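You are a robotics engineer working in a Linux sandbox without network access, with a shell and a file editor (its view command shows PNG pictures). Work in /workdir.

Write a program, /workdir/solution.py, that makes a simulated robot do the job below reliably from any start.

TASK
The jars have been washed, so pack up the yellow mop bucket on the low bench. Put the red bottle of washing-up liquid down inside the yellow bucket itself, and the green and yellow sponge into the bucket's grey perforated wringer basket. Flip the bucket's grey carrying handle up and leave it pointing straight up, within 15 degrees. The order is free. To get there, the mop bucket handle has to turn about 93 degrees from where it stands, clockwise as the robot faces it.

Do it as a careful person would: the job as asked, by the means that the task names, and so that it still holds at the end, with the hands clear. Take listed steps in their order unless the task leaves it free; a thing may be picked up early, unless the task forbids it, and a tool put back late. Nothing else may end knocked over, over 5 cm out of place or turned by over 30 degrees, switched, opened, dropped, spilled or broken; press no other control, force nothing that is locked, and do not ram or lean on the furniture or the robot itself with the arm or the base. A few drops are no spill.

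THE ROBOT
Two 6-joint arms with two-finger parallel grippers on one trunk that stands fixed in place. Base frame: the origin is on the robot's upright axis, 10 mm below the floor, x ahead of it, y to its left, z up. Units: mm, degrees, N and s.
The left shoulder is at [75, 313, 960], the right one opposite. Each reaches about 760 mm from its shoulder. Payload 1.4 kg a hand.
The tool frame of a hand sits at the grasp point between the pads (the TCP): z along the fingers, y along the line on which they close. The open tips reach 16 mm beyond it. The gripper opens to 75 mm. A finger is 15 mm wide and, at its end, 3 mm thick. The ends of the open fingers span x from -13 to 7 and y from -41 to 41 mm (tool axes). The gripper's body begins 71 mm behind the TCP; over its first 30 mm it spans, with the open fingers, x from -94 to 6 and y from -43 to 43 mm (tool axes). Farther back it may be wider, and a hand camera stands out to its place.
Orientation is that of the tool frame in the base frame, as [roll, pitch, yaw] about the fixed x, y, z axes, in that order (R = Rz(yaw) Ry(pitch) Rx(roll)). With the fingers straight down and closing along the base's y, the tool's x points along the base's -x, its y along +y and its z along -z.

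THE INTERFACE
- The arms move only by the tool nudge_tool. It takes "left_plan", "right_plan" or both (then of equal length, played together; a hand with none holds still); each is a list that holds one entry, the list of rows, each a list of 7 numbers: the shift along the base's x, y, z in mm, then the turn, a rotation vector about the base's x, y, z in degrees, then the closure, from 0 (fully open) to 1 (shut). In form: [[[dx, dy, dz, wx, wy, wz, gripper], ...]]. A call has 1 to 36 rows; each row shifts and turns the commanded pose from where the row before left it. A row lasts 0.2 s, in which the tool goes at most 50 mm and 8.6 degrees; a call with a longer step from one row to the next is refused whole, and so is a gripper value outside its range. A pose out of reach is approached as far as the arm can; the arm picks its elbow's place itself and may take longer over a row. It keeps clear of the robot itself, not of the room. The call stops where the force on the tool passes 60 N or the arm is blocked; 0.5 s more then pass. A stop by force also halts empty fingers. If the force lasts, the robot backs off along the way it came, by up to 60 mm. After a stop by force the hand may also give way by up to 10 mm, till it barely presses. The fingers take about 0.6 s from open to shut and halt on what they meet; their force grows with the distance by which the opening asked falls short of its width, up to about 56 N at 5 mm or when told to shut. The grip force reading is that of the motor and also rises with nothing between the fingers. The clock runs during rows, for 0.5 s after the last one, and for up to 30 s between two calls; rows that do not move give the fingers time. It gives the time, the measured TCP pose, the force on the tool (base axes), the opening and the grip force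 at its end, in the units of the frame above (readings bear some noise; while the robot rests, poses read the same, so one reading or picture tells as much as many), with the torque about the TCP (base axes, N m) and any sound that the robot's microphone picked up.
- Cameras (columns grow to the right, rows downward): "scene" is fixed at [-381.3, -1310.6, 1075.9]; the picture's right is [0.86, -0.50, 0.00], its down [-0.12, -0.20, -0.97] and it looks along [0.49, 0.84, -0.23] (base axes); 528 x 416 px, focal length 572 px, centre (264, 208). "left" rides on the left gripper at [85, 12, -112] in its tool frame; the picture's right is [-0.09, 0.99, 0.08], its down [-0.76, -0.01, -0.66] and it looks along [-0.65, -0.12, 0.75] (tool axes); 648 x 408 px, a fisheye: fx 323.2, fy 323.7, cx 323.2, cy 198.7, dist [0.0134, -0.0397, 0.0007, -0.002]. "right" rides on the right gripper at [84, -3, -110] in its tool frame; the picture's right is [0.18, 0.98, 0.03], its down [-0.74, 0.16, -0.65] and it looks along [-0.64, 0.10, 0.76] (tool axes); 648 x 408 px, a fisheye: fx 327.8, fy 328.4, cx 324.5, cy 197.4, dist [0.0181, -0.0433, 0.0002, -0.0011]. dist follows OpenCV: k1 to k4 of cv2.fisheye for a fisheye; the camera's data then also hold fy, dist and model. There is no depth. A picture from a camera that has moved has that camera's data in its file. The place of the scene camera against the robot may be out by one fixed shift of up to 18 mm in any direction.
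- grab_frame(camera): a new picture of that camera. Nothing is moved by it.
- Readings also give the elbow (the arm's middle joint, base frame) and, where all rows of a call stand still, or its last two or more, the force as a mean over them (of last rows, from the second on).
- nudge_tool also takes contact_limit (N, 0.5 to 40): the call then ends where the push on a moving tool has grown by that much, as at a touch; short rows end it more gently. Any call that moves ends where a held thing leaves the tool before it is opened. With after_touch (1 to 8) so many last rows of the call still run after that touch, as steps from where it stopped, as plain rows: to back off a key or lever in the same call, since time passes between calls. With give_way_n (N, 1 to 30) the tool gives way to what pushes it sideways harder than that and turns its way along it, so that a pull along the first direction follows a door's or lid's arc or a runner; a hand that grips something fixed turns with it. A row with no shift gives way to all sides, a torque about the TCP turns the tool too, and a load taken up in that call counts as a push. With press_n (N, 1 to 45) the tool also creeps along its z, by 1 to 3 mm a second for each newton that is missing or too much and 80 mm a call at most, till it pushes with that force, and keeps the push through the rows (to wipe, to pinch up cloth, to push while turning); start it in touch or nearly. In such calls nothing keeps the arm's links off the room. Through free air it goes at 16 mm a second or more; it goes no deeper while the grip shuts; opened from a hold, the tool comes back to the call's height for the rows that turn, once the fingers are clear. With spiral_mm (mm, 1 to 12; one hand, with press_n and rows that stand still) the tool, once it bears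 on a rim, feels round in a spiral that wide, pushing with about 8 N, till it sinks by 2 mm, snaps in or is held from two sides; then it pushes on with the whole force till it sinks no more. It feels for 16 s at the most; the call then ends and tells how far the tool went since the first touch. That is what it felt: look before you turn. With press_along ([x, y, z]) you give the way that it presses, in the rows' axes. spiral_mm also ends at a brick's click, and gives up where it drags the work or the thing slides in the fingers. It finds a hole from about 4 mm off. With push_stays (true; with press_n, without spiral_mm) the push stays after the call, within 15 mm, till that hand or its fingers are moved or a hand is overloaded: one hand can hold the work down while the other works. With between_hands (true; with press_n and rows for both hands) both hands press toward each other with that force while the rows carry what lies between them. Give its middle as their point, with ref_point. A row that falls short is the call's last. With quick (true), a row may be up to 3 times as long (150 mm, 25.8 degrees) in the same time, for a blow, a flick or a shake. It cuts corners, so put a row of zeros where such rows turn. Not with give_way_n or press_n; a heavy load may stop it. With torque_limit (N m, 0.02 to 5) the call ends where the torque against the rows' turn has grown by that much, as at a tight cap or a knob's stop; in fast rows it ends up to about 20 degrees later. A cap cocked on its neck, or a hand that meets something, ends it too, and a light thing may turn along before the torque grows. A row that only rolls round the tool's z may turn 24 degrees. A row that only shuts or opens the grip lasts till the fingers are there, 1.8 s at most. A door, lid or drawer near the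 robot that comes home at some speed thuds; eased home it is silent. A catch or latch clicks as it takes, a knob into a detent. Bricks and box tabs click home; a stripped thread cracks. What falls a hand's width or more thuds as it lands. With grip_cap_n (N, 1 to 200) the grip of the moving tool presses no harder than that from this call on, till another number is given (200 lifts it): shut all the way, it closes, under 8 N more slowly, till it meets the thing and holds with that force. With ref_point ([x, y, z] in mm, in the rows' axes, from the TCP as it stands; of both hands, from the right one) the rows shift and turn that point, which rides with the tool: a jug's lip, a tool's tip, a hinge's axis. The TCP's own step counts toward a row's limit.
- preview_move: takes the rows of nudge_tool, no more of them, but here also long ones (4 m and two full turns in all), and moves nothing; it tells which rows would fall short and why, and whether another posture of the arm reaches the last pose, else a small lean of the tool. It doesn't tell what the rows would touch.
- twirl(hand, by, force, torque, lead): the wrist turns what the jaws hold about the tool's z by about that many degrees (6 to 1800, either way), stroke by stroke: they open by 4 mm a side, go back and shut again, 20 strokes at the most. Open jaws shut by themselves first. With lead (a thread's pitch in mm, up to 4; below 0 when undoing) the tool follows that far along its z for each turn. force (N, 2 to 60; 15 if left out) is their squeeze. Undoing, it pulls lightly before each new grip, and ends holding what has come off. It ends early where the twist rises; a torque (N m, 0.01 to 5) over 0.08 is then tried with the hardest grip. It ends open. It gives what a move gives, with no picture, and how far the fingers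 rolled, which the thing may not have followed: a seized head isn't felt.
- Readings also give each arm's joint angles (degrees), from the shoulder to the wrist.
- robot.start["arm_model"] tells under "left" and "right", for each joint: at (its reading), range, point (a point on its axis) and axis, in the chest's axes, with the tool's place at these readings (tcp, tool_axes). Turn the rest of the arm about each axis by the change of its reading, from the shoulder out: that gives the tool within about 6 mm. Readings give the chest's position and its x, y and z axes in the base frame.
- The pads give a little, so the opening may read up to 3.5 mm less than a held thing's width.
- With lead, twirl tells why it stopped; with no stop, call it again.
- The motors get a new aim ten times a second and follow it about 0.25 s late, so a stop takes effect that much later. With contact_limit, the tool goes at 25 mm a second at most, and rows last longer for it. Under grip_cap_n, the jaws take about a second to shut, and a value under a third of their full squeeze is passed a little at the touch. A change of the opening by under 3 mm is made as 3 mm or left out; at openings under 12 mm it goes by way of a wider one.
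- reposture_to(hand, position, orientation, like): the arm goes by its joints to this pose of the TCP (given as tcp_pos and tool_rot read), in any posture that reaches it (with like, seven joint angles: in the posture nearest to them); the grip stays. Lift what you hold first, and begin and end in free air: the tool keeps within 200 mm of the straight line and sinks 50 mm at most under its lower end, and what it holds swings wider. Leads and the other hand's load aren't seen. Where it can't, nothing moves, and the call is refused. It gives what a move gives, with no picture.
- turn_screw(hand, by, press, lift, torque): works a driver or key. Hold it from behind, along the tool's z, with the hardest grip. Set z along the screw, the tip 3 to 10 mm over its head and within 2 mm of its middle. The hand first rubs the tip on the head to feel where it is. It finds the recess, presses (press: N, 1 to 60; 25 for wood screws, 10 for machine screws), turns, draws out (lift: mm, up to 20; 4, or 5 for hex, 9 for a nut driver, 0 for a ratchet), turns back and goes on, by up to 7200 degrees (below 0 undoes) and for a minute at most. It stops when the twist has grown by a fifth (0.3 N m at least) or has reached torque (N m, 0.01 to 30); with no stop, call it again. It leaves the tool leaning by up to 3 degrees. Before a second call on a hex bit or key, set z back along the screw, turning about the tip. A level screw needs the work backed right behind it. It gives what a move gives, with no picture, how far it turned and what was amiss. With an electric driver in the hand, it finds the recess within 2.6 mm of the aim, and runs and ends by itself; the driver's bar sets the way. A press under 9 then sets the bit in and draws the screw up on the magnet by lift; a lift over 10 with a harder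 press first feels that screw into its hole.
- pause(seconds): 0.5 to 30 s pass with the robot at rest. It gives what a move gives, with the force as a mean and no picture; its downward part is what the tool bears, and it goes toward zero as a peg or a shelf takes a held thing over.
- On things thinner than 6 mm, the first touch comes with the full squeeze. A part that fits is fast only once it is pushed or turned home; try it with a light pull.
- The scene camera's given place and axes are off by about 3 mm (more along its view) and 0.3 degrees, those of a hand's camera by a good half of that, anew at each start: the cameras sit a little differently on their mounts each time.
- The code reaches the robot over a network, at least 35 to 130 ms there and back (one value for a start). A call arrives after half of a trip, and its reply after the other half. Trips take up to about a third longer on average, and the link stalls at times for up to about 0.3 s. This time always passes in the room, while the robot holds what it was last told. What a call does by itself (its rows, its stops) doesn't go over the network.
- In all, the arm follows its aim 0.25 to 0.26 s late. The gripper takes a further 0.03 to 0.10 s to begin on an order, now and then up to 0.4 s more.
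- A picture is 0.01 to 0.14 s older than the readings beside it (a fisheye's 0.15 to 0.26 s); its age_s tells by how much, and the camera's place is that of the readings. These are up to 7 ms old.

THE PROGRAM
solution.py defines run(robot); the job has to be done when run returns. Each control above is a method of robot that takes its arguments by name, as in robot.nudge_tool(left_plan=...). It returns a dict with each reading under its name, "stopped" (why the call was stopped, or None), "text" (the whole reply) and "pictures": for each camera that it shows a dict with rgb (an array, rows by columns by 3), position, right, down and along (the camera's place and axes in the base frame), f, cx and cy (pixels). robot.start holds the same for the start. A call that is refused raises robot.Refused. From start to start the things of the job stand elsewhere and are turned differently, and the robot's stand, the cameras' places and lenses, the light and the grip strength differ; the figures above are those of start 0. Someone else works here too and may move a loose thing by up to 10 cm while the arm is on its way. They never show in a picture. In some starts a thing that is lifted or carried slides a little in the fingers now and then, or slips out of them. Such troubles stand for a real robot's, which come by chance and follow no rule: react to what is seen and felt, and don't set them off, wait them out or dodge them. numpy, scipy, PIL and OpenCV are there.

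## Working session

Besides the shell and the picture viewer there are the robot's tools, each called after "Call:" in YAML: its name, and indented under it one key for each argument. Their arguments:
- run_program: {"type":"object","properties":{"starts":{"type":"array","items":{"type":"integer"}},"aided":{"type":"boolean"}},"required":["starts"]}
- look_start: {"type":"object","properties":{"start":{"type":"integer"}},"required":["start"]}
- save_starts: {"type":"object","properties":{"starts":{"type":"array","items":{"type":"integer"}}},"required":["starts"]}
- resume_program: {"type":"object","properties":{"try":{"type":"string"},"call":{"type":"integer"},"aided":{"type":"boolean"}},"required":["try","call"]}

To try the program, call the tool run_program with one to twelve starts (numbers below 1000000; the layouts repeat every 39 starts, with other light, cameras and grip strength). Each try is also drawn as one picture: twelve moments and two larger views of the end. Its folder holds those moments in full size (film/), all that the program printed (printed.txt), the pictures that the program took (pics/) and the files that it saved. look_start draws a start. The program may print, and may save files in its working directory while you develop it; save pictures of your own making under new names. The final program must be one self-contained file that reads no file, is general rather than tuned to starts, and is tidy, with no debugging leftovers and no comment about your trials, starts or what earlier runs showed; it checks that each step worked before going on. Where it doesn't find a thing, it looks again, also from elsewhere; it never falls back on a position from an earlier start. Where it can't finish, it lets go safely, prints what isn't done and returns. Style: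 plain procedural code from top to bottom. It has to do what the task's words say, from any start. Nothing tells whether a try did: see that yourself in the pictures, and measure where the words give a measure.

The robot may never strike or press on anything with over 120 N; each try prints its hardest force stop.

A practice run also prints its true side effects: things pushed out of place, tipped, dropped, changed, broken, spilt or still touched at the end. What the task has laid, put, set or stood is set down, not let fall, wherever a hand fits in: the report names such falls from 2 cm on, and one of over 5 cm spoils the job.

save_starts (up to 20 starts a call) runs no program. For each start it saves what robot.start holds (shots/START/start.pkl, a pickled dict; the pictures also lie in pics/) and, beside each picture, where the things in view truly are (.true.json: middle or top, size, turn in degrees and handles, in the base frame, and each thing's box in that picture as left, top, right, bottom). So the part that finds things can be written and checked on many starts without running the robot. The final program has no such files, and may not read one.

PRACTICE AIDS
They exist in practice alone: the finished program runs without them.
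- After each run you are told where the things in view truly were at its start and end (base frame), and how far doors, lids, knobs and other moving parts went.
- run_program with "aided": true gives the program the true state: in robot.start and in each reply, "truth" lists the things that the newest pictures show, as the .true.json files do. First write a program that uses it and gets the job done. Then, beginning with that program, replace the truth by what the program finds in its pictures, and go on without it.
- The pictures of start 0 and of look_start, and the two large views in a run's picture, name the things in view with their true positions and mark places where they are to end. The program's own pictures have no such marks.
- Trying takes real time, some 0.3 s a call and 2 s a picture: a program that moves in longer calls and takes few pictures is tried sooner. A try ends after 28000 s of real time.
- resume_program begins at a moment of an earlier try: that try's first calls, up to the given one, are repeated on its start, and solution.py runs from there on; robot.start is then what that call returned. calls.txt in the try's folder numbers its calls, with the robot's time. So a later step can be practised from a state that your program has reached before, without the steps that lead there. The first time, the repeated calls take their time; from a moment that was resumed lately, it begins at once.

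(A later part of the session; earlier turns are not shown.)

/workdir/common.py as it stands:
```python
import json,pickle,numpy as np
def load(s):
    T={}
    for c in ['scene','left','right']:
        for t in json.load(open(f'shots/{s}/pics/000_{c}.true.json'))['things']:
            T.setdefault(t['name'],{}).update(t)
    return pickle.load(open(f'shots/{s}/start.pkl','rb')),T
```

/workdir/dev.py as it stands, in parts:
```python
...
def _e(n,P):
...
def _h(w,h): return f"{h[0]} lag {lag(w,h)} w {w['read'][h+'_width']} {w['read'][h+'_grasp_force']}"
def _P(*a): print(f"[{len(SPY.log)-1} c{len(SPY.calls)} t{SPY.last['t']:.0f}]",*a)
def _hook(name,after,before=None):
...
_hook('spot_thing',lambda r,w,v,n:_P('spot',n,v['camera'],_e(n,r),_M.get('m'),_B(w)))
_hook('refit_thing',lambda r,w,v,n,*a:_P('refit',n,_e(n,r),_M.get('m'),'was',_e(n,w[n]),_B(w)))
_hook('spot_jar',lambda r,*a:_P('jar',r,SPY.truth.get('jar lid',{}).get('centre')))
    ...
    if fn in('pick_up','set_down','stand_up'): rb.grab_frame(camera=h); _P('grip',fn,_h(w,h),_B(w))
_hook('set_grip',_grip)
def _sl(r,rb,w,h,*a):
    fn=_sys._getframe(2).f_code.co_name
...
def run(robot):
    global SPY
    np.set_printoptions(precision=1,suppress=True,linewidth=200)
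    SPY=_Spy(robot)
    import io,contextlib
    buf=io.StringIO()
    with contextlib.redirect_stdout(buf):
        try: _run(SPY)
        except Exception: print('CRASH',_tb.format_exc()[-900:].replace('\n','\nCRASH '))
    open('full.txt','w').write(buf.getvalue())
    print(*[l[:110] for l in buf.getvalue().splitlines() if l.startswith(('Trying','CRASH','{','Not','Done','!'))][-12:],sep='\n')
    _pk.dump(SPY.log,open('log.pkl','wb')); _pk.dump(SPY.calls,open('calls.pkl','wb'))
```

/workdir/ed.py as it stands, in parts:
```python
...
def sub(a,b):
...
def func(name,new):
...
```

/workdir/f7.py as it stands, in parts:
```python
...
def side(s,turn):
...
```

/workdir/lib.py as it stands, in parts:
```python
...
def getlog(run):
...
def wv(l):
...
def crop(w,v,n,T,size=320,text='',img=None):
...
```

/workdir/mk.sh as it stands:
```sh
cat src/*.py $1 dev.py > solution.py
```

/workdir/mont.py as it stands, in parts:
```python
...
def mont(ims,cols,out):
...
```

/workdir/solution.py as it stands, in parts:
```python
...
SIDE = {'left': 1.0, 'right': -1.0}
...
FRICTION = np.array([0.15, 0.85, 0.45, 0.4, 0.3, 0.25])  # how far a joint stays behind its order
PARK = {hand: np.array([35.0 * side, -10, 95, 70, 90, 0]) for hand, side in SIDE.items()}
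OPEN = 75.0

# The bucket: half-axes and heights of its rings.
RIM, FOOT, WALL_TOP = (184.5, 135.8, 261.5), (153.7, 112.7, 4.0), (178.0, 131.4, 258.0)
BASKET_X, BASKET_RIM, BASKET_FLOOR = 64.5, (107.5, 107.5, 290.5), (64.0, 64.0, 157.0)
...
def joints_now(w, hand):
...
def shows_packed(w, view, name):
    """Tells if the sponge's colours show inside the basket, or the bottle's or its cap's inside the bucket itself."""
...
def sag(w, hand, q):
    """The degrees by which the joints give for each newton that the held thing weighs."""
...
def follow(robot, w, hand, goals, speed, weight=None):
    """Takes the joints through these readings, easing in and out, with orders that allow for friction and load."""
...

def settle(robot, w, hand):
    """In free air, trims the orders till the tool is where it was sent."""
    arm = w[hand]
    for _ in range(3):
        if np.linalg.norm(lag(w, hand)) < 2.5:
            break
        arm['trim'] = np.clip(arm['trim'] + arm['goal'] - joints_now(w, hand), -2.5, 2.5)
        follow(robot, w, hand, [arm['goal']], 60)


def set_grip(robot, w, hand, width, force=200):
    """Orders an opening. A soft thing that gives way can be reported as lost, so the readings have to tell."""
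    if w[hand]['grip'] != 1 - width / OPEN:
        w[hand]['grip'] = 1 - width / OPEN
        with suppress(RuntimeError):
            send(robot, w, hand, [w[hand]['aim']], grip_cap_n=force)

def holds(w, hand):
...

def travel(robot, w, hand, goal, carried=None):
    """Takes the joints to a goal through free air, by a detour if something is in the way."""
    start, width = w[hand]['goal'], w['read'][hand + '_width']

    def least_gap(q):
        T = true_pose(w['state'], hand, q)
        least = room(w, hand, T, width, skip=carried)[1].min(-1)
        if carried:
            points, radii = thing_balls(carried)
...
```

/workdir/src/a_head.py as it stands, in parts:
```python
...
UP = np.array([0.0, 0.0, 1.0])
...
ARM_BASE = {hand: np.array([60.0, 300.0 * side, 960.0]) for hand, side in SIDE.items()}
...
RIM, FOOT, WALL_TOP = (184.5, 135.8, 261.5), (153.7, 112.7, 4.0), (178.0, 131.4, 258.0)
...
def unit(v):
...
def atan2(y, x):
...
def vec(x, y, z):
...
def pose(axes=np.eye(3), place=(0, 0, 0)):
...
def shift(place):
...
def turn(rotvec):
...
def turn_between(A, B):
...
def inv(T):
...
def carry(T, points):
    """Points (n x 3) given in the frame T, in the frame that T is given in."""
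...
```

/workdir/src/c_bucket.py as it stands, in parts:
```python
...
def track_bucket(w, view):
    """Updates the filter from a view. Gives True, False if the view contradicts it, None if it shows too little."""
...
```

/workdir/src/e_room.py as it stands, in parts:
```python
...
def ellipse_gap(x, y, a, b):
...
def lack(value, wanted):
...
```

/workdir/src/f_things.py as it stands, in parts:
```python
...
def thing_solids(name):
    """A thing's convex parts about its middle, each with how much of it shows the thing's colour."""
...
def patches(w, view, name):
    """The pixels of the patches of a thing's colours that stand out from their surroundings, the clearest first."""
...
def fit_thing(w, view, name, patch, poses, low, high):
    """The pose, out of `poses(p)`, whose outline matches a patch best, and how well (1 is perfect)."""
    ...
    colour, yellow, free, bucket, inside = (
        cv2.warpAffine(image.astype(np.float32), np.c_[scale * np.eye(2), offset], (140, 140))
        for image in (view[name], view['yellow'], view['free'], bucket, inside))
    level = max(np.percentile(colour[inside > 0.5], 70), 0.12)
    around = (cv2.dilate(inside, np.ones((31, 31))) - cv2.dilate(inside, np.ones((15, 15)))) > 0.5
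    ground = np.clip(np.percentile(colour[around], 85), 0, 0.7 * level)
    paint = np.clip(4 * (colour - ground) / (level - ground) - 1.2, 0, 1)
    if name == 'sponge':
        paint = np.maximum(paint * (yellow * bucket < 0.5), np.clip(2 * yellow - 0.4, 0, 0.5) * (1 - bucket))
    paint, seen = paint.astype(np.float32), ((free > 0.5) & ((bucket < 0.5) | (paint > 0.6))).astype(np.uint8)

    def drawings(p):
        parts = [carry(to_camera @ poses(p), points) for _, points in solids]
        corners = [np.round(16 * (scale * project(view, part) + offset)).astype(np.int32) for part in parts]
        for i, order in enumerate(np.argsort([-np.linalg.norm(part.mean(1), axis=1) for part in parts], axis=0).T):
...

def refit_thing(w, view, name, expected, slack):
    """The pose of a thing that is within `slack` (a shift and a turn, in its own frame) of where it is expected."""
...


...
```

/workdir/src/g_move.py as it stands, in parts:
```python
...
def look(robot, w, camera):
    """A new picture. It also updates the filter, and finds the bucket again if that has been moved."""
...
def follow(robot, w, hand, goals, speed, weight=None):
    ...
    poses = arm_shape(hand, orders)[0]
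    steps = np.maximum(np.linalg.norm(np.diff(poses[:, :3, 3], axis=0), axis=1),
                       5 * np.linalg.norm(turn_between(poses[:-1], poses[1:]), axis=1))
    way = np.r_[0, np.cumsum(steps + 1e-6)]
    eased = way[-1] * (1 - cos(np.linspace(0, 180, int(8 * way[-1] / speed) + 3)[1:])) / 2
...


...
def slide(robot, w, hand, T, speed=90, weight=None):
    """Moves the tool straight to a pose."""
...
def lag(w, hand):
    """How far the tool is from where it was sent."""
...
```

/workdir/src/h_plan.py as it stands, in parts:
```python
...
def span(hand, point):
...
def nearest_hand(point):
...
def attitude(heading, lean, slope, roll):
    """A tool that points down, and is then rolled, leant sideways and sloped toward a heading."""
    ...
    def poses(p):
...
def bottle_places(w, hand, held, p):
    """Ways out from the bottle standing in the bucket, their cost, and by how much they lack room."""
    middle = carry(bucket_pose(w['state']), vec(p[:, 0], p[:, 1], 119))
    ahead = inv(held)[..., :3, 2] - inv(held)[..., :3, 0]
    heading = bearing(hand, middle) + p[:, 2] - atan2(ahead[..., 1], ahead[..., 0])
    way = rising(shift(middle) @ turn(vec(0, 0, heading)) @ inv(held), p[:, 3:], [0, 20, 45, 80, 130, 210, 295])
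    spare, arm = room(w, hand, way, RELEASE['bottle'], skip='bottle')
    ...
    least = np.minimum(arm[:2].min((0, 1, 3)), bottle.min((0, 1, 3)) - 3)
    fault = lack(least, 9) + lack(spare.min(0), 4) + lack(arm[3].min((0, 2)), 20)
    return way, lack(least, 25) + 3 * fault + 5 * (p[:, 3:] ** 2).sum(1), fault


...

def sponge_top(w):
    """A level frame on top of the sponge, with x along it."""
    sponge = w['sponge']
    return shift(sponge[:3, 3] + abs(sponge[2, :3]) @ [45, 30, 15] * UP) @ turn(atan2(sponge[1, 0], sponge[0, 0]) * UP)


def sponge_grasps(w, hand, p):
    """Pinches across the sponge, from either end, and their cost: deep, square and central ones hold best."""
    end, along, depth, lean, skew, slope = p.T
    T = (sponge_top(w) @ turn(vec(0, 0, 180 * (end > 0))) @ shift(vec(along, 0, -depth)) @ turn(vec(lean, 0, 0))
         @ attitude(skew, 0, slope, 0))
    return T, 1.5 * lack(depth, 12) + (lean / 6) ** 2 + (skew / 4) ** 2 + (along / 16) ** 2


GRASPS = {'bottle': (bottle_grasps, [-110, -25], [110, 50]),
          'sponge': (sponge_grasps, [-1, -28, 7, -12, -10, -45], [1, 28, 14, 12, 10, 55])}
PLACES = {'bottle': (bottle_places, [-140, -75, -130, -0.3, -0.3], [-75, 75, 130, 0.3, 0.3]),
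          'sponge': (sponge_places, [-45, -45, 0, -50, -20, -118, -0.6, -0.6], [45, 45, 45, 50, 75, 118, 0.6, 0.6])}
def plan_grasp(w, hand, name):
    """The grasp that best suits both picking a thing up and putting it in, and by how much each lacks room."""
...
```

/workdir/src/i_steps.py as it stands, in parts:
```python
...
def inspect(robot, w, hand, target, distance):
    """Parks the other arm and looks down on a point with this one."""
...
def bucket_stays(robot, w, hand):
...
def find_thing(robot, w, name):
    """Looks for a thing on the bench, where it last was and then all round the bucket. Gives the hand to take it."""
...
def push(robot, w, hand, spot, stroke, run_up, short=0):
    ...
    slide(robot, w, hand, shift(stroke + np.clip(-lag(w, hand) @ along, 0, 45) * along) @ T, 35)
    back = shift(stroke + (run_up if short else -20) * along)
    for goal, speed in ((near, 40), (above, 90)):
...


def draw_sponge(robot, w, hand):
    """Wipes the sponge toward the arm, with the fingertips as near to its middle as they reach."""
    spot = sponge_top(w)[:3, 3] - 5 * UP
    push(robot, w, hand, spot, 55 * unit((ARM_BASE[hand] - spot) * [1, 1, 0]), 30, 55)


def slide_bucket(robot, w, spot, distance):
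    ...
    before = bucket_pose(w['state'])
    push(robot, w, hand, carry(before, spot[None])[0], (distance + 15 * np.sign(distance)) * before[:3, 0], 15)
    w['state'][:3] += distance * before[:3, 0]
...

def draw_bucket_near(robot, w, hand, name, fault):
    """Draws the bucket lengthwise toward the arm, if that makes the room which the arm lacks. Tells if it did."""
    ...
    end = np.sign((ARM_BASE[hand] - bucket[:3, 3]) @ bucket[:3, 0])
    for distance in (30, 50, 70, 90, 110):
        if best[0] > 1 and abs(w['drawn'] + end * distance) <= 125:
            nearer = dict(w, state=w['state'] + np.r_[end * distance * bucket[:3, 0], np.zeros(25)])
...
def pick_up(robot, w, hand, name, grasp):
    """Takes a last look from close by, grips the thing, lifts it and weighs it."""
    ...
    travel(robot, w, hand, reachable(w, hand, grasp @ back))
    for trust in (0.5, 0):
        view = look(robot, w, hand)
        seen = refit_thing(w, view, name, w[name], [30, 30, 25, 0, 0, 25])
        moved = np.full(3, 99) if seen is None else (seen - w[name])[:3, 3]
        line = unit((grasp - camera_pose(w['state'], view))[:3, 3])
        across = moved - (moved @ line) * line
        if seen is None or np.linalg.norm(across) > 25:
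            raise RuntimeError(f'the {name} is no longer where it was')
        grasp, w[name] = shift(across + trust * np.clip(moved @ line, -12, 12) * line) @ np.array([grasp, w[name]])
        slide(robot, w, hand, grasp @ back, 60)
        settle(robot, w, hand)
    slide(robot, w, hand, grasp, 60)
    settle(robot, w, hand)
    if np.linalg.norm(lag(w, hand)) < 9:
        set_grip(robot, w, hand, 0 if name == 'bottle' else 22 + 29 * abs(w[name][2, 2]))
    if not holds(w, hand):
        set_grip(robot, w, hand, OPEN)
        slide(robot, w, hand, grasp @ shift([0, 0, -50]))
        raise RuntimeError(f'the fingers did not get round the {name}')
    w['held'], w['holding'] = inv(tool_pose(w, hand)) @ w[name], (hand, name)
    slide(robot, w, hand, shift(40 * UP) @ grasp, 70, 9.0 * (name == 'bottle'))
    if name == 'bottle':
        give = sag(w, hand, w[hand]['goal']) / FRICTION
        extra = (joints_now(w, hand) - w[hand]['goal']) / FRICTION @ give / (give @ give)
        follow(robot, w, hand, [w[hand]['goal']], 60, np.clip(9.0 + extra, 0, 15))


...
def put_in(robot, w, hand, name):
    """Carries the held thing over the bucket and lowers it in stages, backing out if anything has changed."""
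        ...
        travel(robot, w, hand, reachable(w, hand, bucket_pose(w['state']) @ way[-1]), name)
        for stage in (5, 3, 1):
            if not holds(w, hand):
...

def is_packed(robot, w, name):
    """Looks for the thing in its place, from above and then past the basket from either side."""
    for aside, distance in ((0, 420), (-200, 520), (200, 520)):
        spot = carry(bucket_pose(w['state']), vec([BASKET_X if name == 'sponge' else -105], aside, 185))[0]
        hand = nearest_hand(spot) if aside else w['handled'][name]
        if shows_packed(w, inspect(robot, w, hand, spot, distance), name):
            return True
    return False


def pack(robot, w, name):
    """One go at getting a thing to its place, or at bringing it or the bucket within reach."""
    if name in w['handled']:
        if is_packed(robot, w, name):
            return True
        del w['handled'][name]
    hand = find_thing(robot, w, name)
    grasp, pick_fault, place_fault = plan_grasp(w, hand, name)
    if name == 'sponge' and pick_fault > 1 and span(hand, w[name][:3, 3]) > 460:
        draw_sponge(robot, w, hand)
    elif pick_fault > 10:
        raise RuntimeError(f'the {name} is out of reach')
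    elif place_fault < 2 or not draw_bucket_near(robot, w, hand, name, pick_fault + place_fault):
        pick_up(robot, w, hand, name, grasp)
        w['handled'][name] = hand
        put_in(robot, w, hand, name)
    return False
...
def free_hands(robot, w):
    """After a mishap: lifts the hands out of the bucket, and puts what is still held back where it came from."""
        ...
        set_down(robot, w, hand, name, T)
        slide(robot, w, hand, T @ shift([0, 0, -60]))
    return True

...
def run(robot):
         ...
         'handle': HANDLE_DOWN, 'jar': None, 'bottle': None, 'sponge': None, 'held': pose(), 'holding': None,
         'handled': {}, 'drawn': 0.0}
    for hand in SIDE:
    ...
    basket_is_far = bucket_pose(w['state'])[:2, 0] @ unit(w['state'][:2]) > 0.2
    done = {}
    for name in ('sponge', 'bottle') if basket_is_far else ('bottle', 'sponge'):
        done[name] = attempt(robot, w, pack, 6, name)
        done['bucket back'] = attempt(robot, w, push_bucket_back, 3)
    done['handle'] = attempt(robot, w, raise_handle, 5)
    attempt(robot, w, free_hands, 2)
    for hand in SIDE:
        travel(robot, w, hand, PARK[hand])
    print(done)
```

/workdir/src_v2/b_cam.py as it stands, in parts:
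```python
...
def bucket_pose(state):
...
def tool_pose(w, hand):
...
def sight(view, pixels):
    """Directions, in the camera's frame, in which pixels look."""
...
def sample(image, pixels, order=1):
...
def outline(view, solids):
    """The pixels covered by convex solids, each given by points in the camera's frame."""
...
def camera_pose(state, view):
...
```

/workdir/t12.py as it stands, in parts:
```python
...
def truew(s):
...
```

```bash
cd /workdir; export OMP_NUM_THREADS=1 OPENBLAS_NUM_THREADS=1; cp -r src src_v3; cat ed.py; cat > e1.py <<'E'
from ed import *
func('refit_thing','''def refit_thing(w, view, name):
    """The shift by which a close view shows a thing to be off its believed place, or None if it is not near that.
    One view tells little about distance, so there is little slack along the line of sight."""
    eye = camera_pose(w['state'], view)
    covered = outline(view, [carry(inv(eye) @ w[name], points) for _, points in thing_solids(name)])
    patch = max(patches(w, view, name), key=lambda pixels: sample(covered, pixels, 0).sum(), default=None)
    if patch is None:
        return None
    line = unit((w[name] - eye)[:3, 3])
    right = unit(np.cross(eye[:3, 1], line))
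    axes, slack = np.array([right, np.cross(line, right), line]), np.array([32, 32, 6, 5])
    spun = shift(w[name][:3, 3]), pose(w[name][:3, :3])
    T, match = fit_thing(w, view, name, patch, lambda p: shift(p[:, :3] @ axes) @ spun[0] @ turn(p[:, 3:] * UP) @ spun[1],
                         -slack, slack)
    return (T - w[name])[:3, 3] if match > 0.45 and np.linalg.norm((T - w[name])[:3, 3]) < 28 else None
''')
E
python e1.py; cat > t33.py <<'E'
from lib import *
import lib
from multiprocessing import Pool
def one(run):
    L=getlog(run);out=[];last=-9
    for i,l in enumerate(L):
        if l['tag'].endswith('/pick_up') and l['cam']!='scene':
            if i-last<3: continue
            last=i
            w,v=wv(l);T=tool_pose(w,l['cam'])
            n=min([k for k in('bottle','sponge') if w.get(k) is not None],key=lambda k:np.linalg.norm(w[k][:3,3]-T[:3,3]))
            if n!=sys.argv[2]: continue
            track_bucket(w,v)
            M={};f=lib.fit_thing
            def g(*a): r=f(*a);M['r']=r;return r
            lib.fit_thing=g;d=refit_thing(w,v,n);lib.fit_thing=f
            if 'r' in M:
                P,m=M['r'];out.append(crop(w,v,n,P,240,f"{run[1:3]}_{run[9:]} {i} {m:.2f} {((P-w[n])[:3,3]@T[:3,:3]).round().astype(int)}"))
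    return out
if __name__=='__main__':
    runs=[os.path.basename(r) for r in sorted(glob.glob('runs/'+sys.argv[1])) if os.path.isdir(r)]
    mont(sum(Pool(2).map(one,runs),[]),8,'v/a.png')
E
time python t33.py '01[789]*' sponge
```

```text
import glob
def sub(a,b):
    hits=[f for f in glob.glob('src/*.py') if a in open(f).read()]
    assert len(hits)==1 and open(hits[0]).read().count(a)==1,(hits,a)
    s=open(hits[0]).read(); open(hits[0],'w').write(s.replace(a,b))
def func(name,new):
    f,=[f for f in glob.glob('src/*.py') if f'\ndef {name}(' in open(f).read()]
    s=open(f).read(); i=s.index(f'\ndef {name}(')+1; j=s.find('\n\n\n',i); j=len(s.rstrip('\n')) if j<0 else j
    open(f,'w').write(s[:i]+new.strip('\n')+s[j:] if new else s[:i]+s[j+3:])
real	0m3.034s
user	0m4.070s
sys	0m0.893s
```

View /workdir/v/a.png

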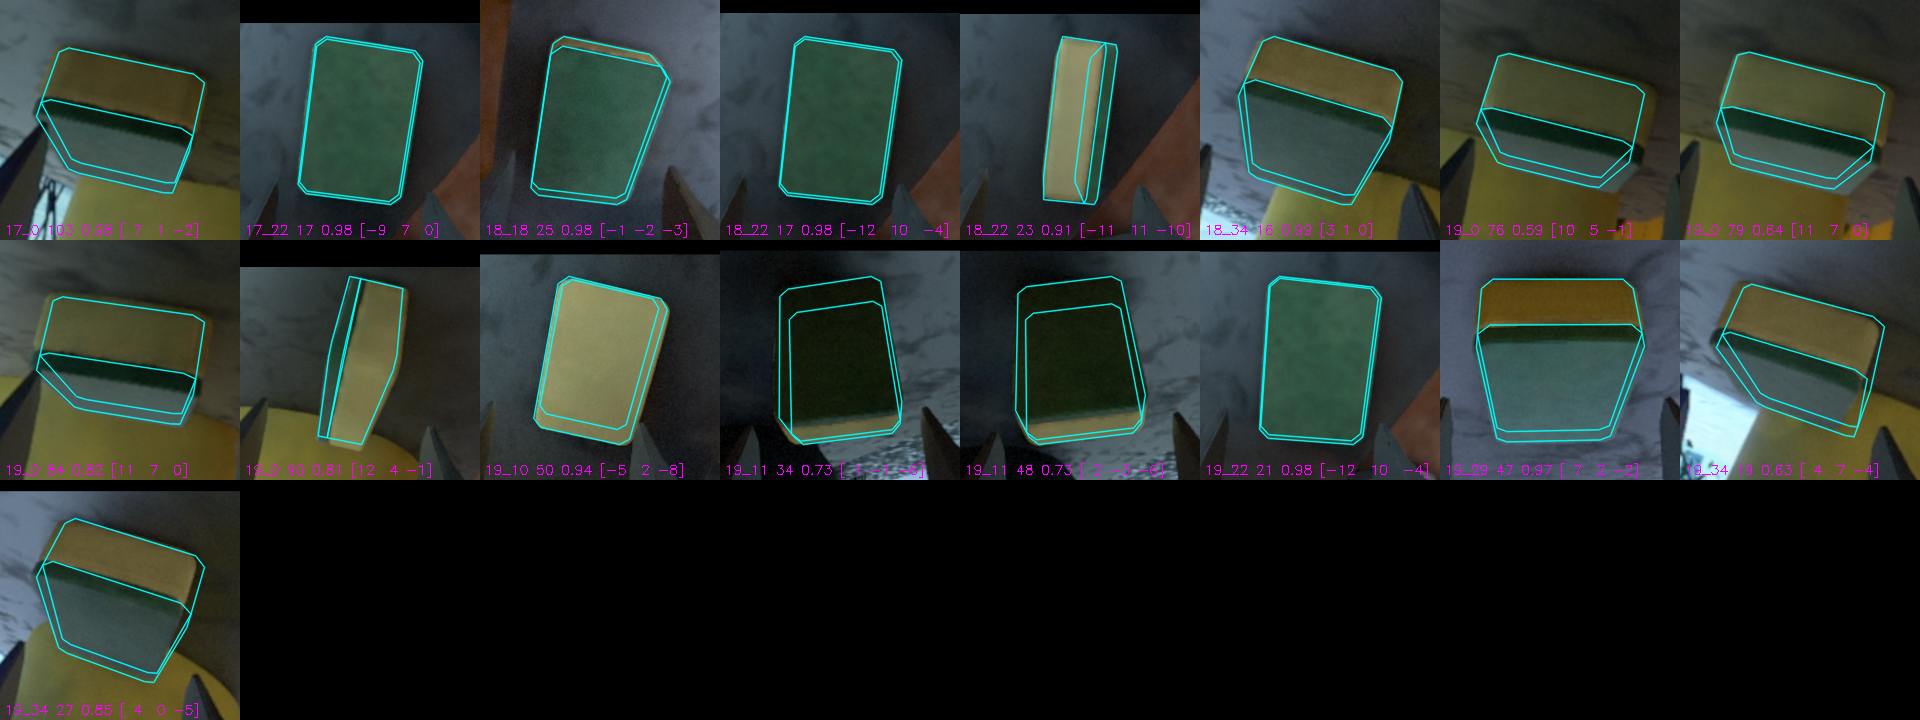

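```bash
cd /workdir; export OMP_NUM_THREADS=1 OPENBLAS_NUM_THREADS=1; time python t33.py '01[89]*' bottle
```

```text
real	0m3.027s
user	0m4.671s
sys	0m0.560s
```

View /workdir/v/a.png

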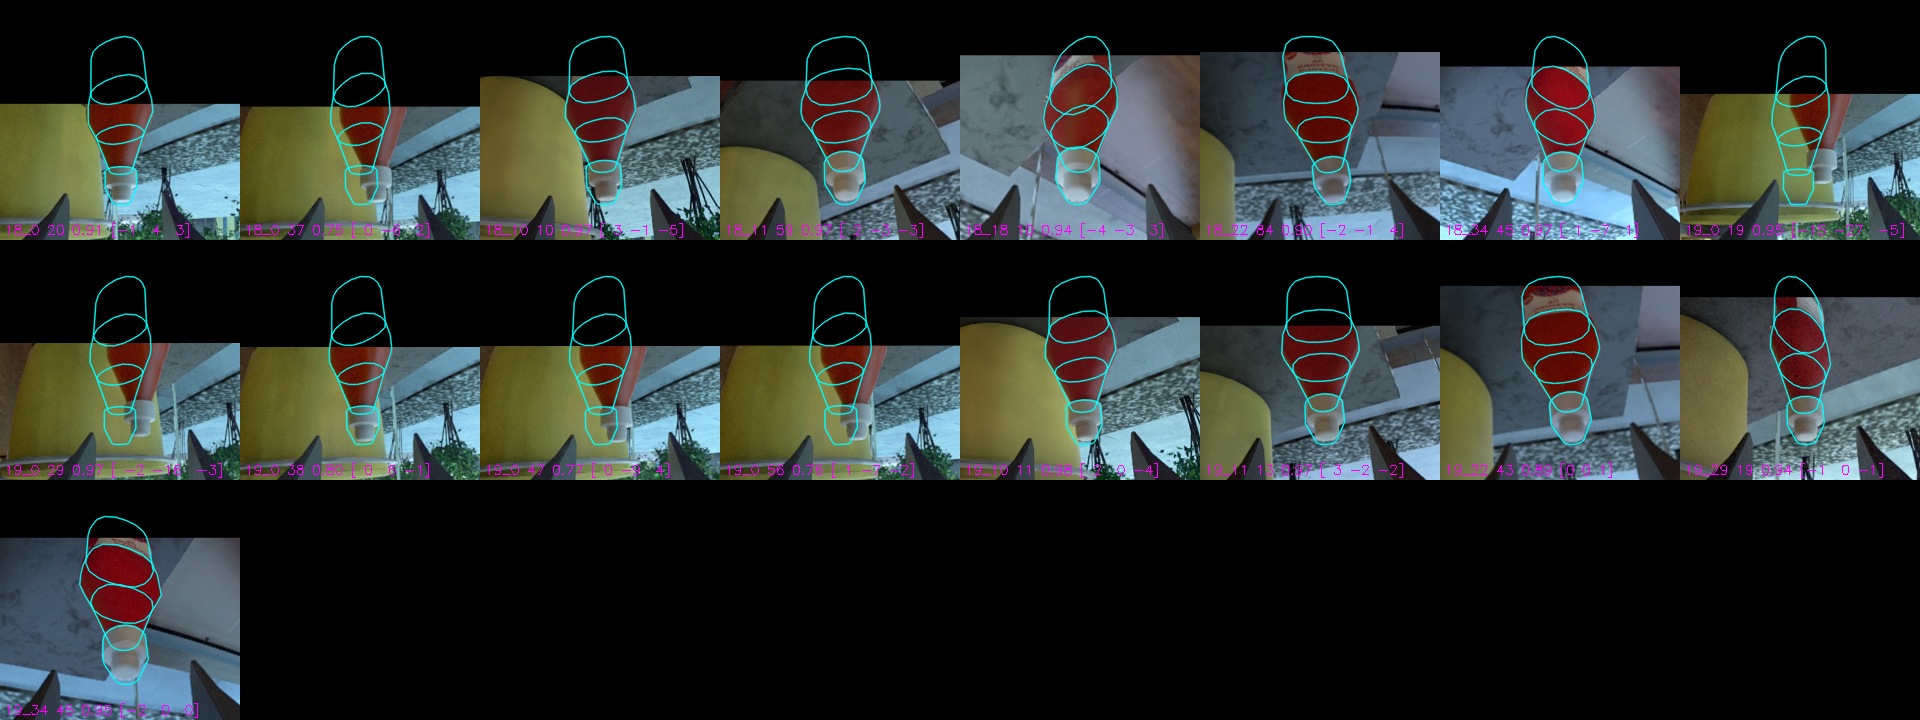

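```bash
cd /workdir; export OMP_NUM_THREADS=1 OPENBLAS_NUM_THREADS=1; cat > e1.py <<'E'
from ed import *
func('refit_thing','''def refit_thing(w, view, name):
    """The shift by which a close view shows a thing to be off its believed place, or None if it is not near that.
    One view tells little about distance, so there is little slack along the line of sight."""
    eye, middle = camera_pose(w['state'], view), w[name][:3, 3]
    covered = outline(view, [carry(inv(eye) @ w[name], points) for _, points in thing_solids(name)]) * view['free']
    if covered.sum() < 200:
        return np.zeros(3)
    line = unit(middle - eye[:3, 3])
    right = unit(np.cross(eye[:3, 1], line))
    axes, slack = np.array([right, np.cross(line, right), line]), np.array([32, 32, 6, 5])
    T, match = fit_thing(w, view, name, np.argwhere(covered)[:, ::-1], lambda p: (
        shift(middle + p[:, :3] @ axes) @ turn(p[:, 3:] * UP) @ shift(-middle) @ w[name]), -slack, slack)
    return T[:3, 3] - middle if match > 0.45 and np.linalg.norm(T[:3, 3] - middle) < 28 else None
''')
sub('''np.clip(2 * yellow - 0.4, 0, 0.5) * (1 - bucket))
    paint, seen = paint.astype(np.float32), ((free > 0.5) & ((bucket < 0.5) | (paint > 0.6))).astype(np.uint8)
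''','''np.clip(2 * yellow - 0.4, 0, 0.5) * (1 - bucket / 2))
    eye, middle = inv(to_camera)[:2, 3], poses(np.array([low, high], float))[:, :2, 3].mean(0)
    in_front = np.linalg.norm(middle - eye) < np.linalg.norm(w['state'][:2] - eye) - 40
    seen = ((free > 0.5) & ((bucket < 0.5) | (paint > 0.6) | in_front & (yellow > 0.5))).astype(np.uint8)
    paint = paint.astype(np.float32)
''')
E
python e1.py; python t33.py '01[89]*' bottle; cp v/a.png v/b.png;  python t33.py '01[789]*' sponge; python -c "
import cv2,numpy as np
cv2.imwrite('v/a.png',np.vstack([cv2.imread('v/b.png')[:480],cv2.imread('v/a.png')[:480]]))"
```

```text
(no output)
```

View /workdir/v/a.png

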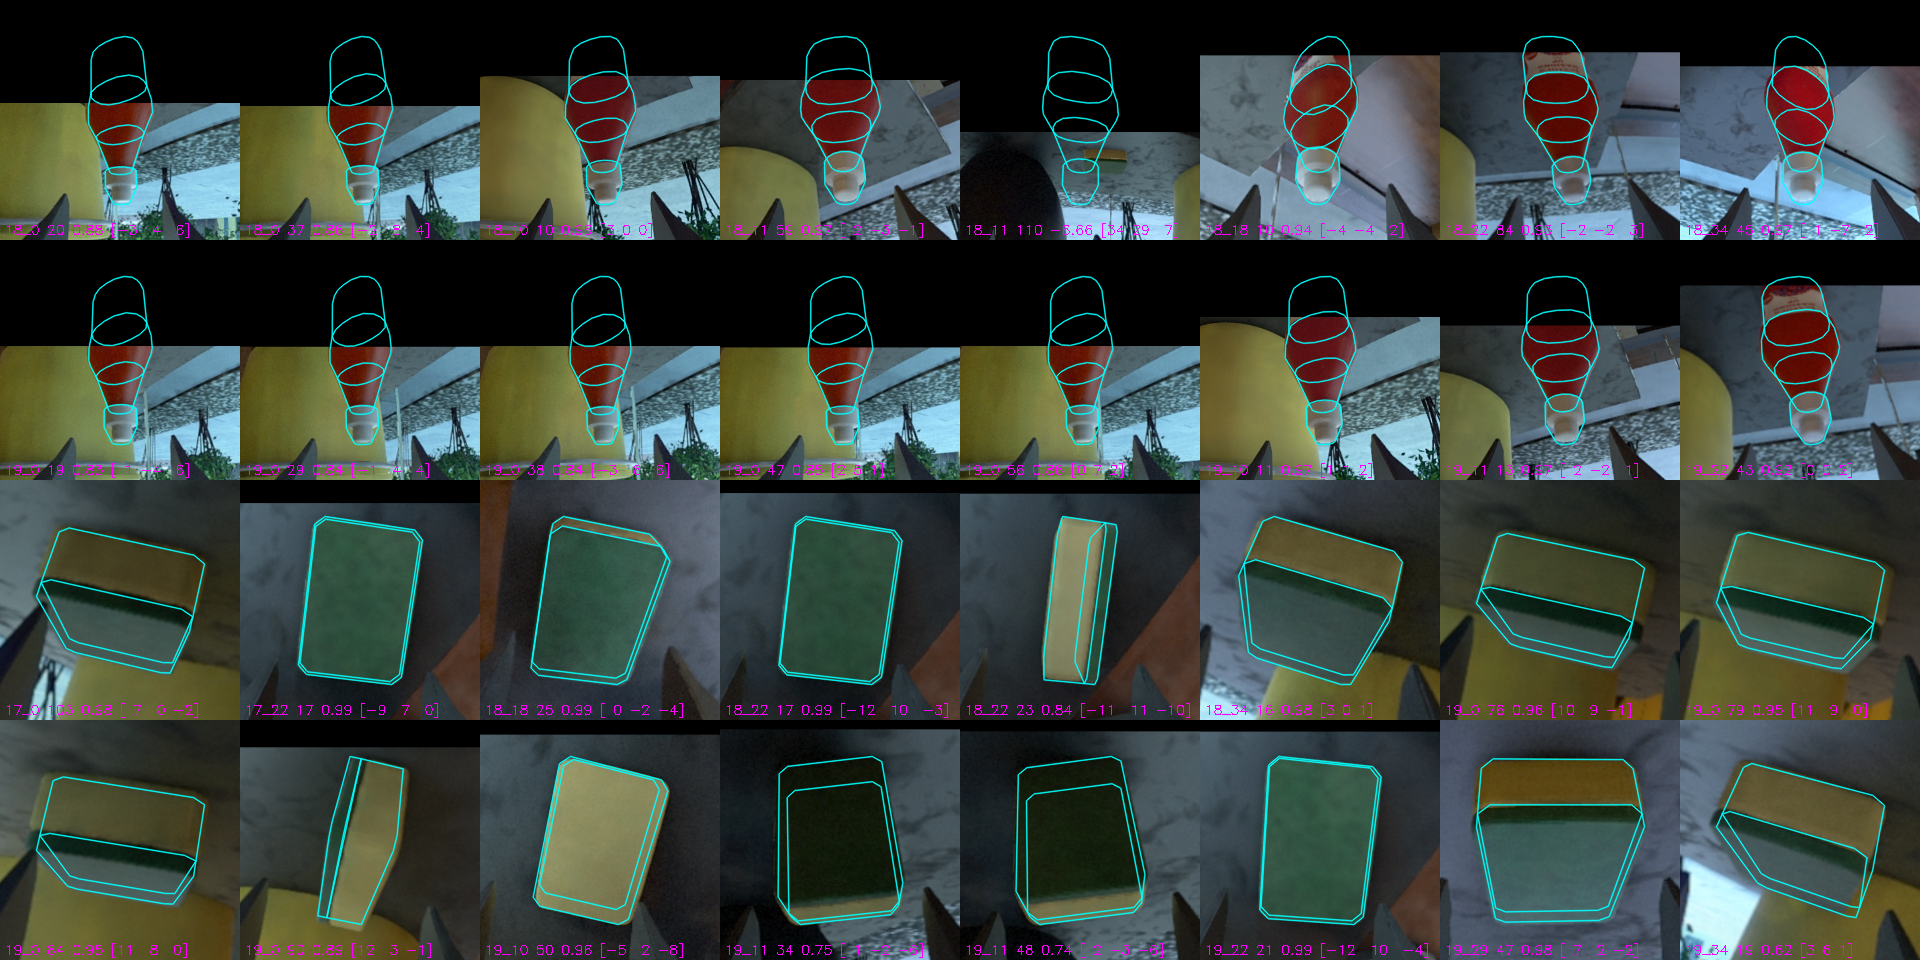

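```bash
cd /workdir; export OMP_NUM_THREADS=1 OPENBLAS_NUM_THREADS=1; cat > e1.py <<'E'
from ed import *
func('sponge_top','''def sponge_top(w):
    """A level frame on top of the sponge with x along it, and half its length that way."""
    sponge, half = w['sponge'], np.array([45, 30, 15])
    along = int(abs(sponge[2, 0]) > 0.7)
    heading = atan2(sponge[1, along], sponge[0, along])
    return shift(sponge[:3, 3] + abs(sponge[2, :3]) @ half * UP) @ turn(heading * UP), half[along]
''')
func('sponge_grasps','''def sponge_grasps(w, hand, p):
    """Pinches across the sponge, from either end, and their cost: deep, square and central ones hold best."""
    (end, along, depth, lean, skew, slope), (top, half) = p.T, sponge_top(w)
    T = (top @ turn(vec(0, 0, 180 * (end > 0))) @ shift(vec(along * (half - 17), 0, -depth)) @ turn(vec(lean, 0, 0))
         @ attitude(skew, 0, slope, 0))
    return T, 1.5 * lack(depth, 13) + (lean / 3) ** 2 + (skew / 3) ** 2 + 3 * along ** 2 + (slope / 30) ** 2
''')
sub("[-1, -28, 7, -12, -10, -45], [1, 28, 14, 12, 10, 55]","[-1, -1, 8, -6, -7, -45], [1, 1, 17, 6, 7, 55]")
sub("spot = sponge_top(w)[:3, 3] - 5 * UP","spot = sponge_top(w)[0][:3, 3] - 5 * UP")
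sub("vec(p[:, 0], p[:, 1], 119))","vec(p[:, 0], p[:, 1], 119 + p[:, 3]))")
sub("inv(held), p[:, 3:], [0, 20,","inv(held), p[:, 4:], [0, 20,")
sub('''+ lack(arm[3].min((0, 2)), 20)
    return way, lack(least, 25) + 3 * fault + 5 * (p[:, 3:] ** 2).sum(1), fault''','''+ lack(arm[3].min((0, 2)), 20)
    return way, lack(least, 25) + 5 * fault + 1.5 * p[:, 3] + 5 * (p[:, 4:] ** 2).sum(1), fault + 0.25 * p[:, 3]''')
sub("[-140, -75, -130, -0.3, -0.3], [-75, 75, 130, 0.3, 0.3]","[-140, -75, -130, 0, -0.3, -0.3], [-75, 75, 130, 25, 0.3, 0.3]")
sub('''    steps = np.maximum(np.linalg.norm(np.diff(poses[:, :3, 3], axis=0), axis=1),
                       5 * np.linalg.norm(turn_between(poses[:-1], poses[1:]), axis=1))
''','''    steps = np.max([np.linalg.norm(np.diff(poses[:, :3, 3], axis=0), axis=1), 5 * abs(np.diff(orders, axis=0)).max(1),
                    5 * np.linalg.norm(turn_between(poses[:-1], poses[1:]), axis=1)], axis=0)
''')
sub("back = shift(stroke + (run_up if short else -20) * along)","back = shift(stroke + (run_up if short else -15) * along)")
sub("* before[:3, 0], 15)","* before[:3, 0], 30)")
sub('''    for trust in (0.5, 0):
        view = look(robot, w, hand)
        seen = refit_thing(w, view, name, w[name], [30, 30, 25, 0, 0, 25])
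        moved = np.full(3, 99) if seen is None else (seen - w[name])[:3, 3]
        line = unit((grasp - camera_pose(w['state'], view))[:3, 3])
        across = moved - (moved @ line) * line
        if seen is None or np.linalg.norm(across) > 25:
            raise RuntimeError(f'the {name} is no longer where it was')
        grasp, w[name] = shift(across + trust * np.clip(moved @ line, -12, 12) * line) @ np.array([grasp, w[name]])
''','''    for _ in range(2):
        moved = refit_thing(w, look(robot, w, hand), name)
        if moved is None:
            raise RuntimeError(f'the {name} is no longer where it was')
        grasp, w[name] = shift(moved) @ np.array([grasp, w[name]])
''')
sub("if np.linalg.norm(lag(w, hand)) < 9:","if np.linalg.norm(lag(w, hand)) < 12:")
sub("slide(robot, w, hand, grasp @ shift([0, 0, -50]))","slide(robot, w, hand, grasp @ back)")
E
python e1.py; cat > t30.py <<'E'
from t12 import *
import lib
M={};f=lib.optimise
def g(*a):
    r=f(*a);M.setdefault('l',[]).append(r);return r
lib.optimise=g
def one(s):
    w=truew(s);h=nearest_hand(w['sponge'][:3,3]);c=w['sponge'][:3,3]
    if s in(0,10,11,21,29): w['sponge']=shift(60*unit((ARM_BASE[h]-c)*[1,1,0]))@w['sponge']
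    B=bucket_pose(w['state']);s0=w['state'].copy();o=f"{s} sp{span(h,c):.0f}"
    end = np.sign((ARM_BASE[h] - B[:3, 3]) @ B[:3, 0])
    for d in (0,30,50,70,90,110):
        w['state']=s0+np.r_[end*d*B[:3,0],np.zeros(25)];M.clear()
        T,f1,f2=plan_grasp(w,h,'sponge');p,c=min(M['l'],key=lambda e:e[1])
        o+=f"|{d}: {f1:.0f} {f2:.0f}"
        if f2<1:break
    return o+f" al{p[1]:.1f} {np.round(p[2:6]).astype(int)} gap{ellipse_gap(*(inv(bucket_pose(w['state']))@w['sponge'])[:2,3],*FOOT[:2]):.0f}"
if __name__=='__main__':
    for o in Pool(2).map(one,eval(sys.argv[1])):print(' '.join(o.split()))
E
time python t30.py 'range(39)'
```

```text
0 sp527|0: 0 1 al1.0 [ 8 6 -3 -2] gap160
1 sp331|0: 0 0 al-0.9 [13 0 0 27] gap161
2 sp348|0: 0 5|30: 0 0 al1.0 [ 12 0 0 -15] gap212
3 sp443|0: 0 0 al-0.4 [ 8 -6 -3 12] gap165
4 sp342|0: 0 0 al-0.8 [13 0 0 21] gap191
5 sp457|0: 3 14|30: 3 2|50: 1 15|70: 1 13|90: 0 10|110: 0 7 al-0.6 [ 8 6 7 26] gap295
6 sp470|0: 0 22|30: 0 8|50: 0 2|70: 0 0 al1.0 [ 8 6 -7 -6] gap142
7 sp405|0: 0 0 al0.9 [ 11 0 1 -19] gap134
8 sp474|0: 0 0 al-0.7 [13 0 0 35] gap171
9 sp468|0: 0 13|30: 0 0 al-1.0 [12 0 0 46] gap251
10 sp565|0: 44 6|30: 44 0 al-0.3 [ 8 -6 -7 26] gap229
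11 sp553|0: 11 4|30: 25 0 al-0.3 [ 8 5 4 34] gap162
12 sp370|0: 0 0 al-0.8 [13 0 0 34] gap155
13 sp430|0: 0 4|30: 0 4|50: 0 4|70: 0 0 al-0.9 [ 9 -5 -2 19] gap96
14 sp506|0: 0 0 al-1.0 [ 9 5 3 31] gap124
15 sp395|0: 0 0 al-0.8 [13 0 0 41] gap101
16 sp411|0: 0 0 al-0.9 [11 -3 0 14] gap115
17 sp397|0: 0 0 al0.6 [ 11 0 3 -33] gap202
18 sp378|0: 0 0 al-0.8 [13 0 0 27] gap121
19 sp451|0: 2 9|30: 3 8|50: 3 9|70: 4 5|90: 4 5|110: 4 5 al0.4 [ 8 -6 -7 16] gap138
20 sp352|0: 0 4|30: 0 3|50: 0 0 al-1.0 [12 1 -1 42] gap206
21 sp544|0: 0 19|30: 0 17|50: 0 8|70: 0 2|90: 0 0 al-1.0 [13 -1 0 47] gap166
22 sp427|0: 0 24|30: 0 10|50: 0 2|70: 0 0 al1.0 [ 12 0 0 -14] gap245
23 sp342|0: 0 1|30: 0 0 al0.0 [ 10 2 0 -12] gap136
24 sp295|0: 0 0 al-0.8 [13 0 0 24] gap136
25 sp475|0: 11 0 al-0.9 [ 8 5 6 24] gap158
26 sp464|0: 0 0 al1.0 [ 9 3 4 -15] gap221
27 sp510|0: 0 0 al-1.0 [ 8 -6 -2 37] gap121
28 sp441|0: 0 0 al-0.8 [13 1 1 35] gap125
29 sp553|0: 0 0 al-0.5 [13 0 0 33] gap99
30 sp327|0: 0 0 al-0.9 [13 0 0 21] gap186
31 sp430|0: 0 11|30: 0 9|50: 0 6|70: 0 0 al-1.0 [13 0 1 47] gap118
32 sp336|0: 0 3|30: 0 2|50: 0 4|70: 0 4|90: 0 2|110: 0 0 al-0.6 [13 0 0 36] gap174
33 sp397|0: 0 6|30: 0 5|50: 0 0 al-1.0 [13 1 -1 47] gap208
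34 sp432|0: 0 15|30: 0 7|50: 0 0 al-1.0 [13 0 0 47] gap55
35 sp387|0: 0 0 al0.8 [ 11 0 1 -15] gap227
36 sp460|0: 0 0 al-0.9 [13 1 1 25] gap109
37 sp407|0: 0 0 al0.5 [ 10 1 -1 -14] gap201
38 sp397|0: 0 10|30: 0 7|50: 0 0 al-0.9 [13 1 0 47] gap107
real	4m7.295s
user	6m57.887s
sys	0m5.805s
```

```bash
cd /workdir; export OMP_NUM_THREADS=1 OPENBLAS_NUM_THREADS=1; cat > e1.py <<'E'
from ed import *
sub("[-1, -1, 8, -6, -7, -45], [1, 1, 17, 6, 7, 55]","[-1, -1, 7, -12, -10, -45], [1, 1, 17, 12, 10, 55]")
sub("(lean / 3) ** 2 + (skew / 3) ** 2","(lean / 4) ** 2 + (skew / 3) ** 2")
func('settle','''def settle(robot, w, hand):
    """Trims the orders till the tool is where it was sent, and tells if it got there. A heavy thing in the hand
    is first weighed, by how the joints give."""
    arm = w[hand]
    for go in range(3 + bool(arm['weight'])):
        miss, weight = joints_now(w, hand) - arm['goal'], arm['weight']
        if not 2.5 < np.linalg.norm(lag(w, hand)) < 45:
            break
        if weight and go == 0:
            give = sag(w, hand, arm['goal']) / FRICTION
            weight = np.clip(weight + miss / FRICTION @ give / (give @ give), 1, 15)
        else:
            arm['trim'] = np.clip(arm['trim'] - miss, -2.5, 2.5)
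        follow(robot, w, hand, [arm['goal']], 60, weight)
    return np.linalg.norm(lag(w, hand)) < 12
''')
sub('''    settle(robot, w, hand)
    if np.linalg.norm(lag(w, hand)) < 12:
''','''    if settle(robot, w, hand):
''')
sub('''70, 9.0 * (name == 'bottle'))
    if name == 'bottle':
        give = sag(w, hand, w[hand]['goal']) / FRICTION
        extra = (joints_now(w, hand) - w[hand]['goal']) / FRICTION @ give / (give @ give)
        follow(robot, w, hand, [w[hand]['goal']], 60, np.clip(9.0 + extra, 0, 15))
''','''70, 8.0 * (name == 'bottle'))
    settle(robot, w, hand)
    check_hold(w)
''')
sub('''def travel(''','''def check_hold(w):
    hand, name = w['holding']
    if not holds(w, hand):
        raise RuntimeError(f'the {name} has slipped out')


def travel(''')
sub('''            if not holds(w, hand):
                raise RuntimeError(f'the {name} has slipped out')
            if not bucket_stays(robot, w, hand):
                break
            settle(robot, w, hand)
            slide(robot, w, hand, bucket_pose(w['state']) @ way[stage])
            if np.linalg.norm(lag(w, hand)) > 22:
                break
        else:
            settle(robot, w, hand)
''','''            check_hold(w)
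            if not bucket_stays(robot, w, hand):
                break
            slide(robot, w, hand, bucket_pose(w['state']) @ way[stage])
            if not settle(robot, w, hand) and stage < 6:
                break
        else:
''')
sub("for stage in (5, 3, 1):","for stage in (6, 5, 3, 1):")
sub('''    for distance in (30, 50, 70, 90, 110):
        if best[0] > 1 and abs(w['drawn'] + end * distance) <= 125:''','''    for distance in np.unique(np.minimum([30, 50, 70, 90, 115], MOST_DRAWN - end * w['drawn'])):
        if best[0] > 1 and distance > 12:''')
sub("OPEN = 75.0\n","OPEN = 75.0\nMOST_DRAWN = 120.0  # how far the bucket may be drawn near for a while\n")
func('is_packed','''def is_packed(robot, w, name):
    """Looks in its place for a thing that was carried, from above and then past the basket from either side."""
    if name not in w['carrier']:
        return False
    for aside, distance in ((0, 420), (-200, 520), (200, 520)):
        spot = carry(bucket_pose(w['state']), vec([BASKET_X if name == 'sponge' else -105], aside, 185))[0]
        hand = nearest_hand(spot) if aside else w['carrier'][name]
        if shows_packed(w, inspect(robot, w, hand, spot, distance), name):
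            return True
    del w['carrier'][name]
    return False
''')
func('pack','''def pack(robot, w, name):
    """One go at getting a thing to its place, or at bringing it or the bucket within reach. Tells if it is in."""
    if is_packed(robot, w, name):
        return True
    hand = find_thing(robot, w, name)
    grasp, pick_fault, place_fault = plan_grasp(w, hand, name)
    if name == 'sponge' and pick_fault > 1 and span(hand, w[name][:3, 3]) > 460:
        draw_sponge(robot, w, hand)
    elif pick_fault > 10:
        raise RuntimeError(f'the {name} is out of reach')
    elif place_fault < 2 or not draw_bucket_near(robot, w, hand, name, pick_fault + place_fault):
        pick_up(robot, w, hand, name, grasp)
        w['carrier'][name] = hand
        put_in(robot, w, hand, name)
    return is_packed(robot, w, name)
''')
func('attempt','''def park(robot, w):
    for hand in SIDE:
        travel(robot, w, hand, PARK[hand])
    return True


def attempt(robot, w, step, *arguments):
    """Repeats a step till it tells that it is done, unless the same thing keeps going wrong."""
    mishaps = []
    for _ in range(10):
        try:
            free_hands(robot, w)
            if step(robot, w, *arguments):
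                return True
        except (RuntimeError, robot.Refused) as mishap:
            print(f'Mishap: {mishap}')
            mishaps.append(str(mishap))
            if mishaps.count(str(mishap)) == 4:
                break
    return False
''')
sub('''        slide(robot, w, hand, T @ shift([0, 0, -60]))
    return True''','''        slide(robot, w, hand, T @ shift([0, 0, -60]))''')
sub("'handled': {}","'carrier': {}")
s=open('src/i_steps.py').read()
s=s[:s.index("    done = {}\n")]+'''    done = {}
    for name in ('sponge', 'bottle') if basket_is_far else ('bottle', 'sponge'):
        done[f'putting the {name} in'] = attempt(robot, w, pack, name)
        done['pushing the bucket back to its place'] = attempt(robot, w, push_bucket_back)
    done['raising the handle'] = attempt(robot, w, raise_handle)
    done['taking the hands away'] = attempt(robot, w, park)
    undone = [step for step in done if not done[step]]
    print(f'Not done: {", ".join(undone)}.' if undone else 'Done: the bucket is packed and its handle is up.')
'''
open('src/i_steps.py','w').write(s)
d=open('dev.py').read()
d=d.replace("_P('refit',n,_e(n,r),","_P('refit',n,r,").replace("'Trying'","'Mishap'").replace("l[:110]","l[:90]")
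d=d.replace("_hook('set_grip',_grip)","_hook('set_grip',_grip)\n_hook('settle',lambda r,rb,w,h:np.linalg.norm(lag(w,h))>5 and _P('  settle',_h(w,h),round(w[h]['weight'],1)))")
open('dev.py','w').write(d)
E
python e1.py; sh mk.sh; python -c "import ast;ast.parse(open('solution.py').read())"
```

```text
(no output)
```

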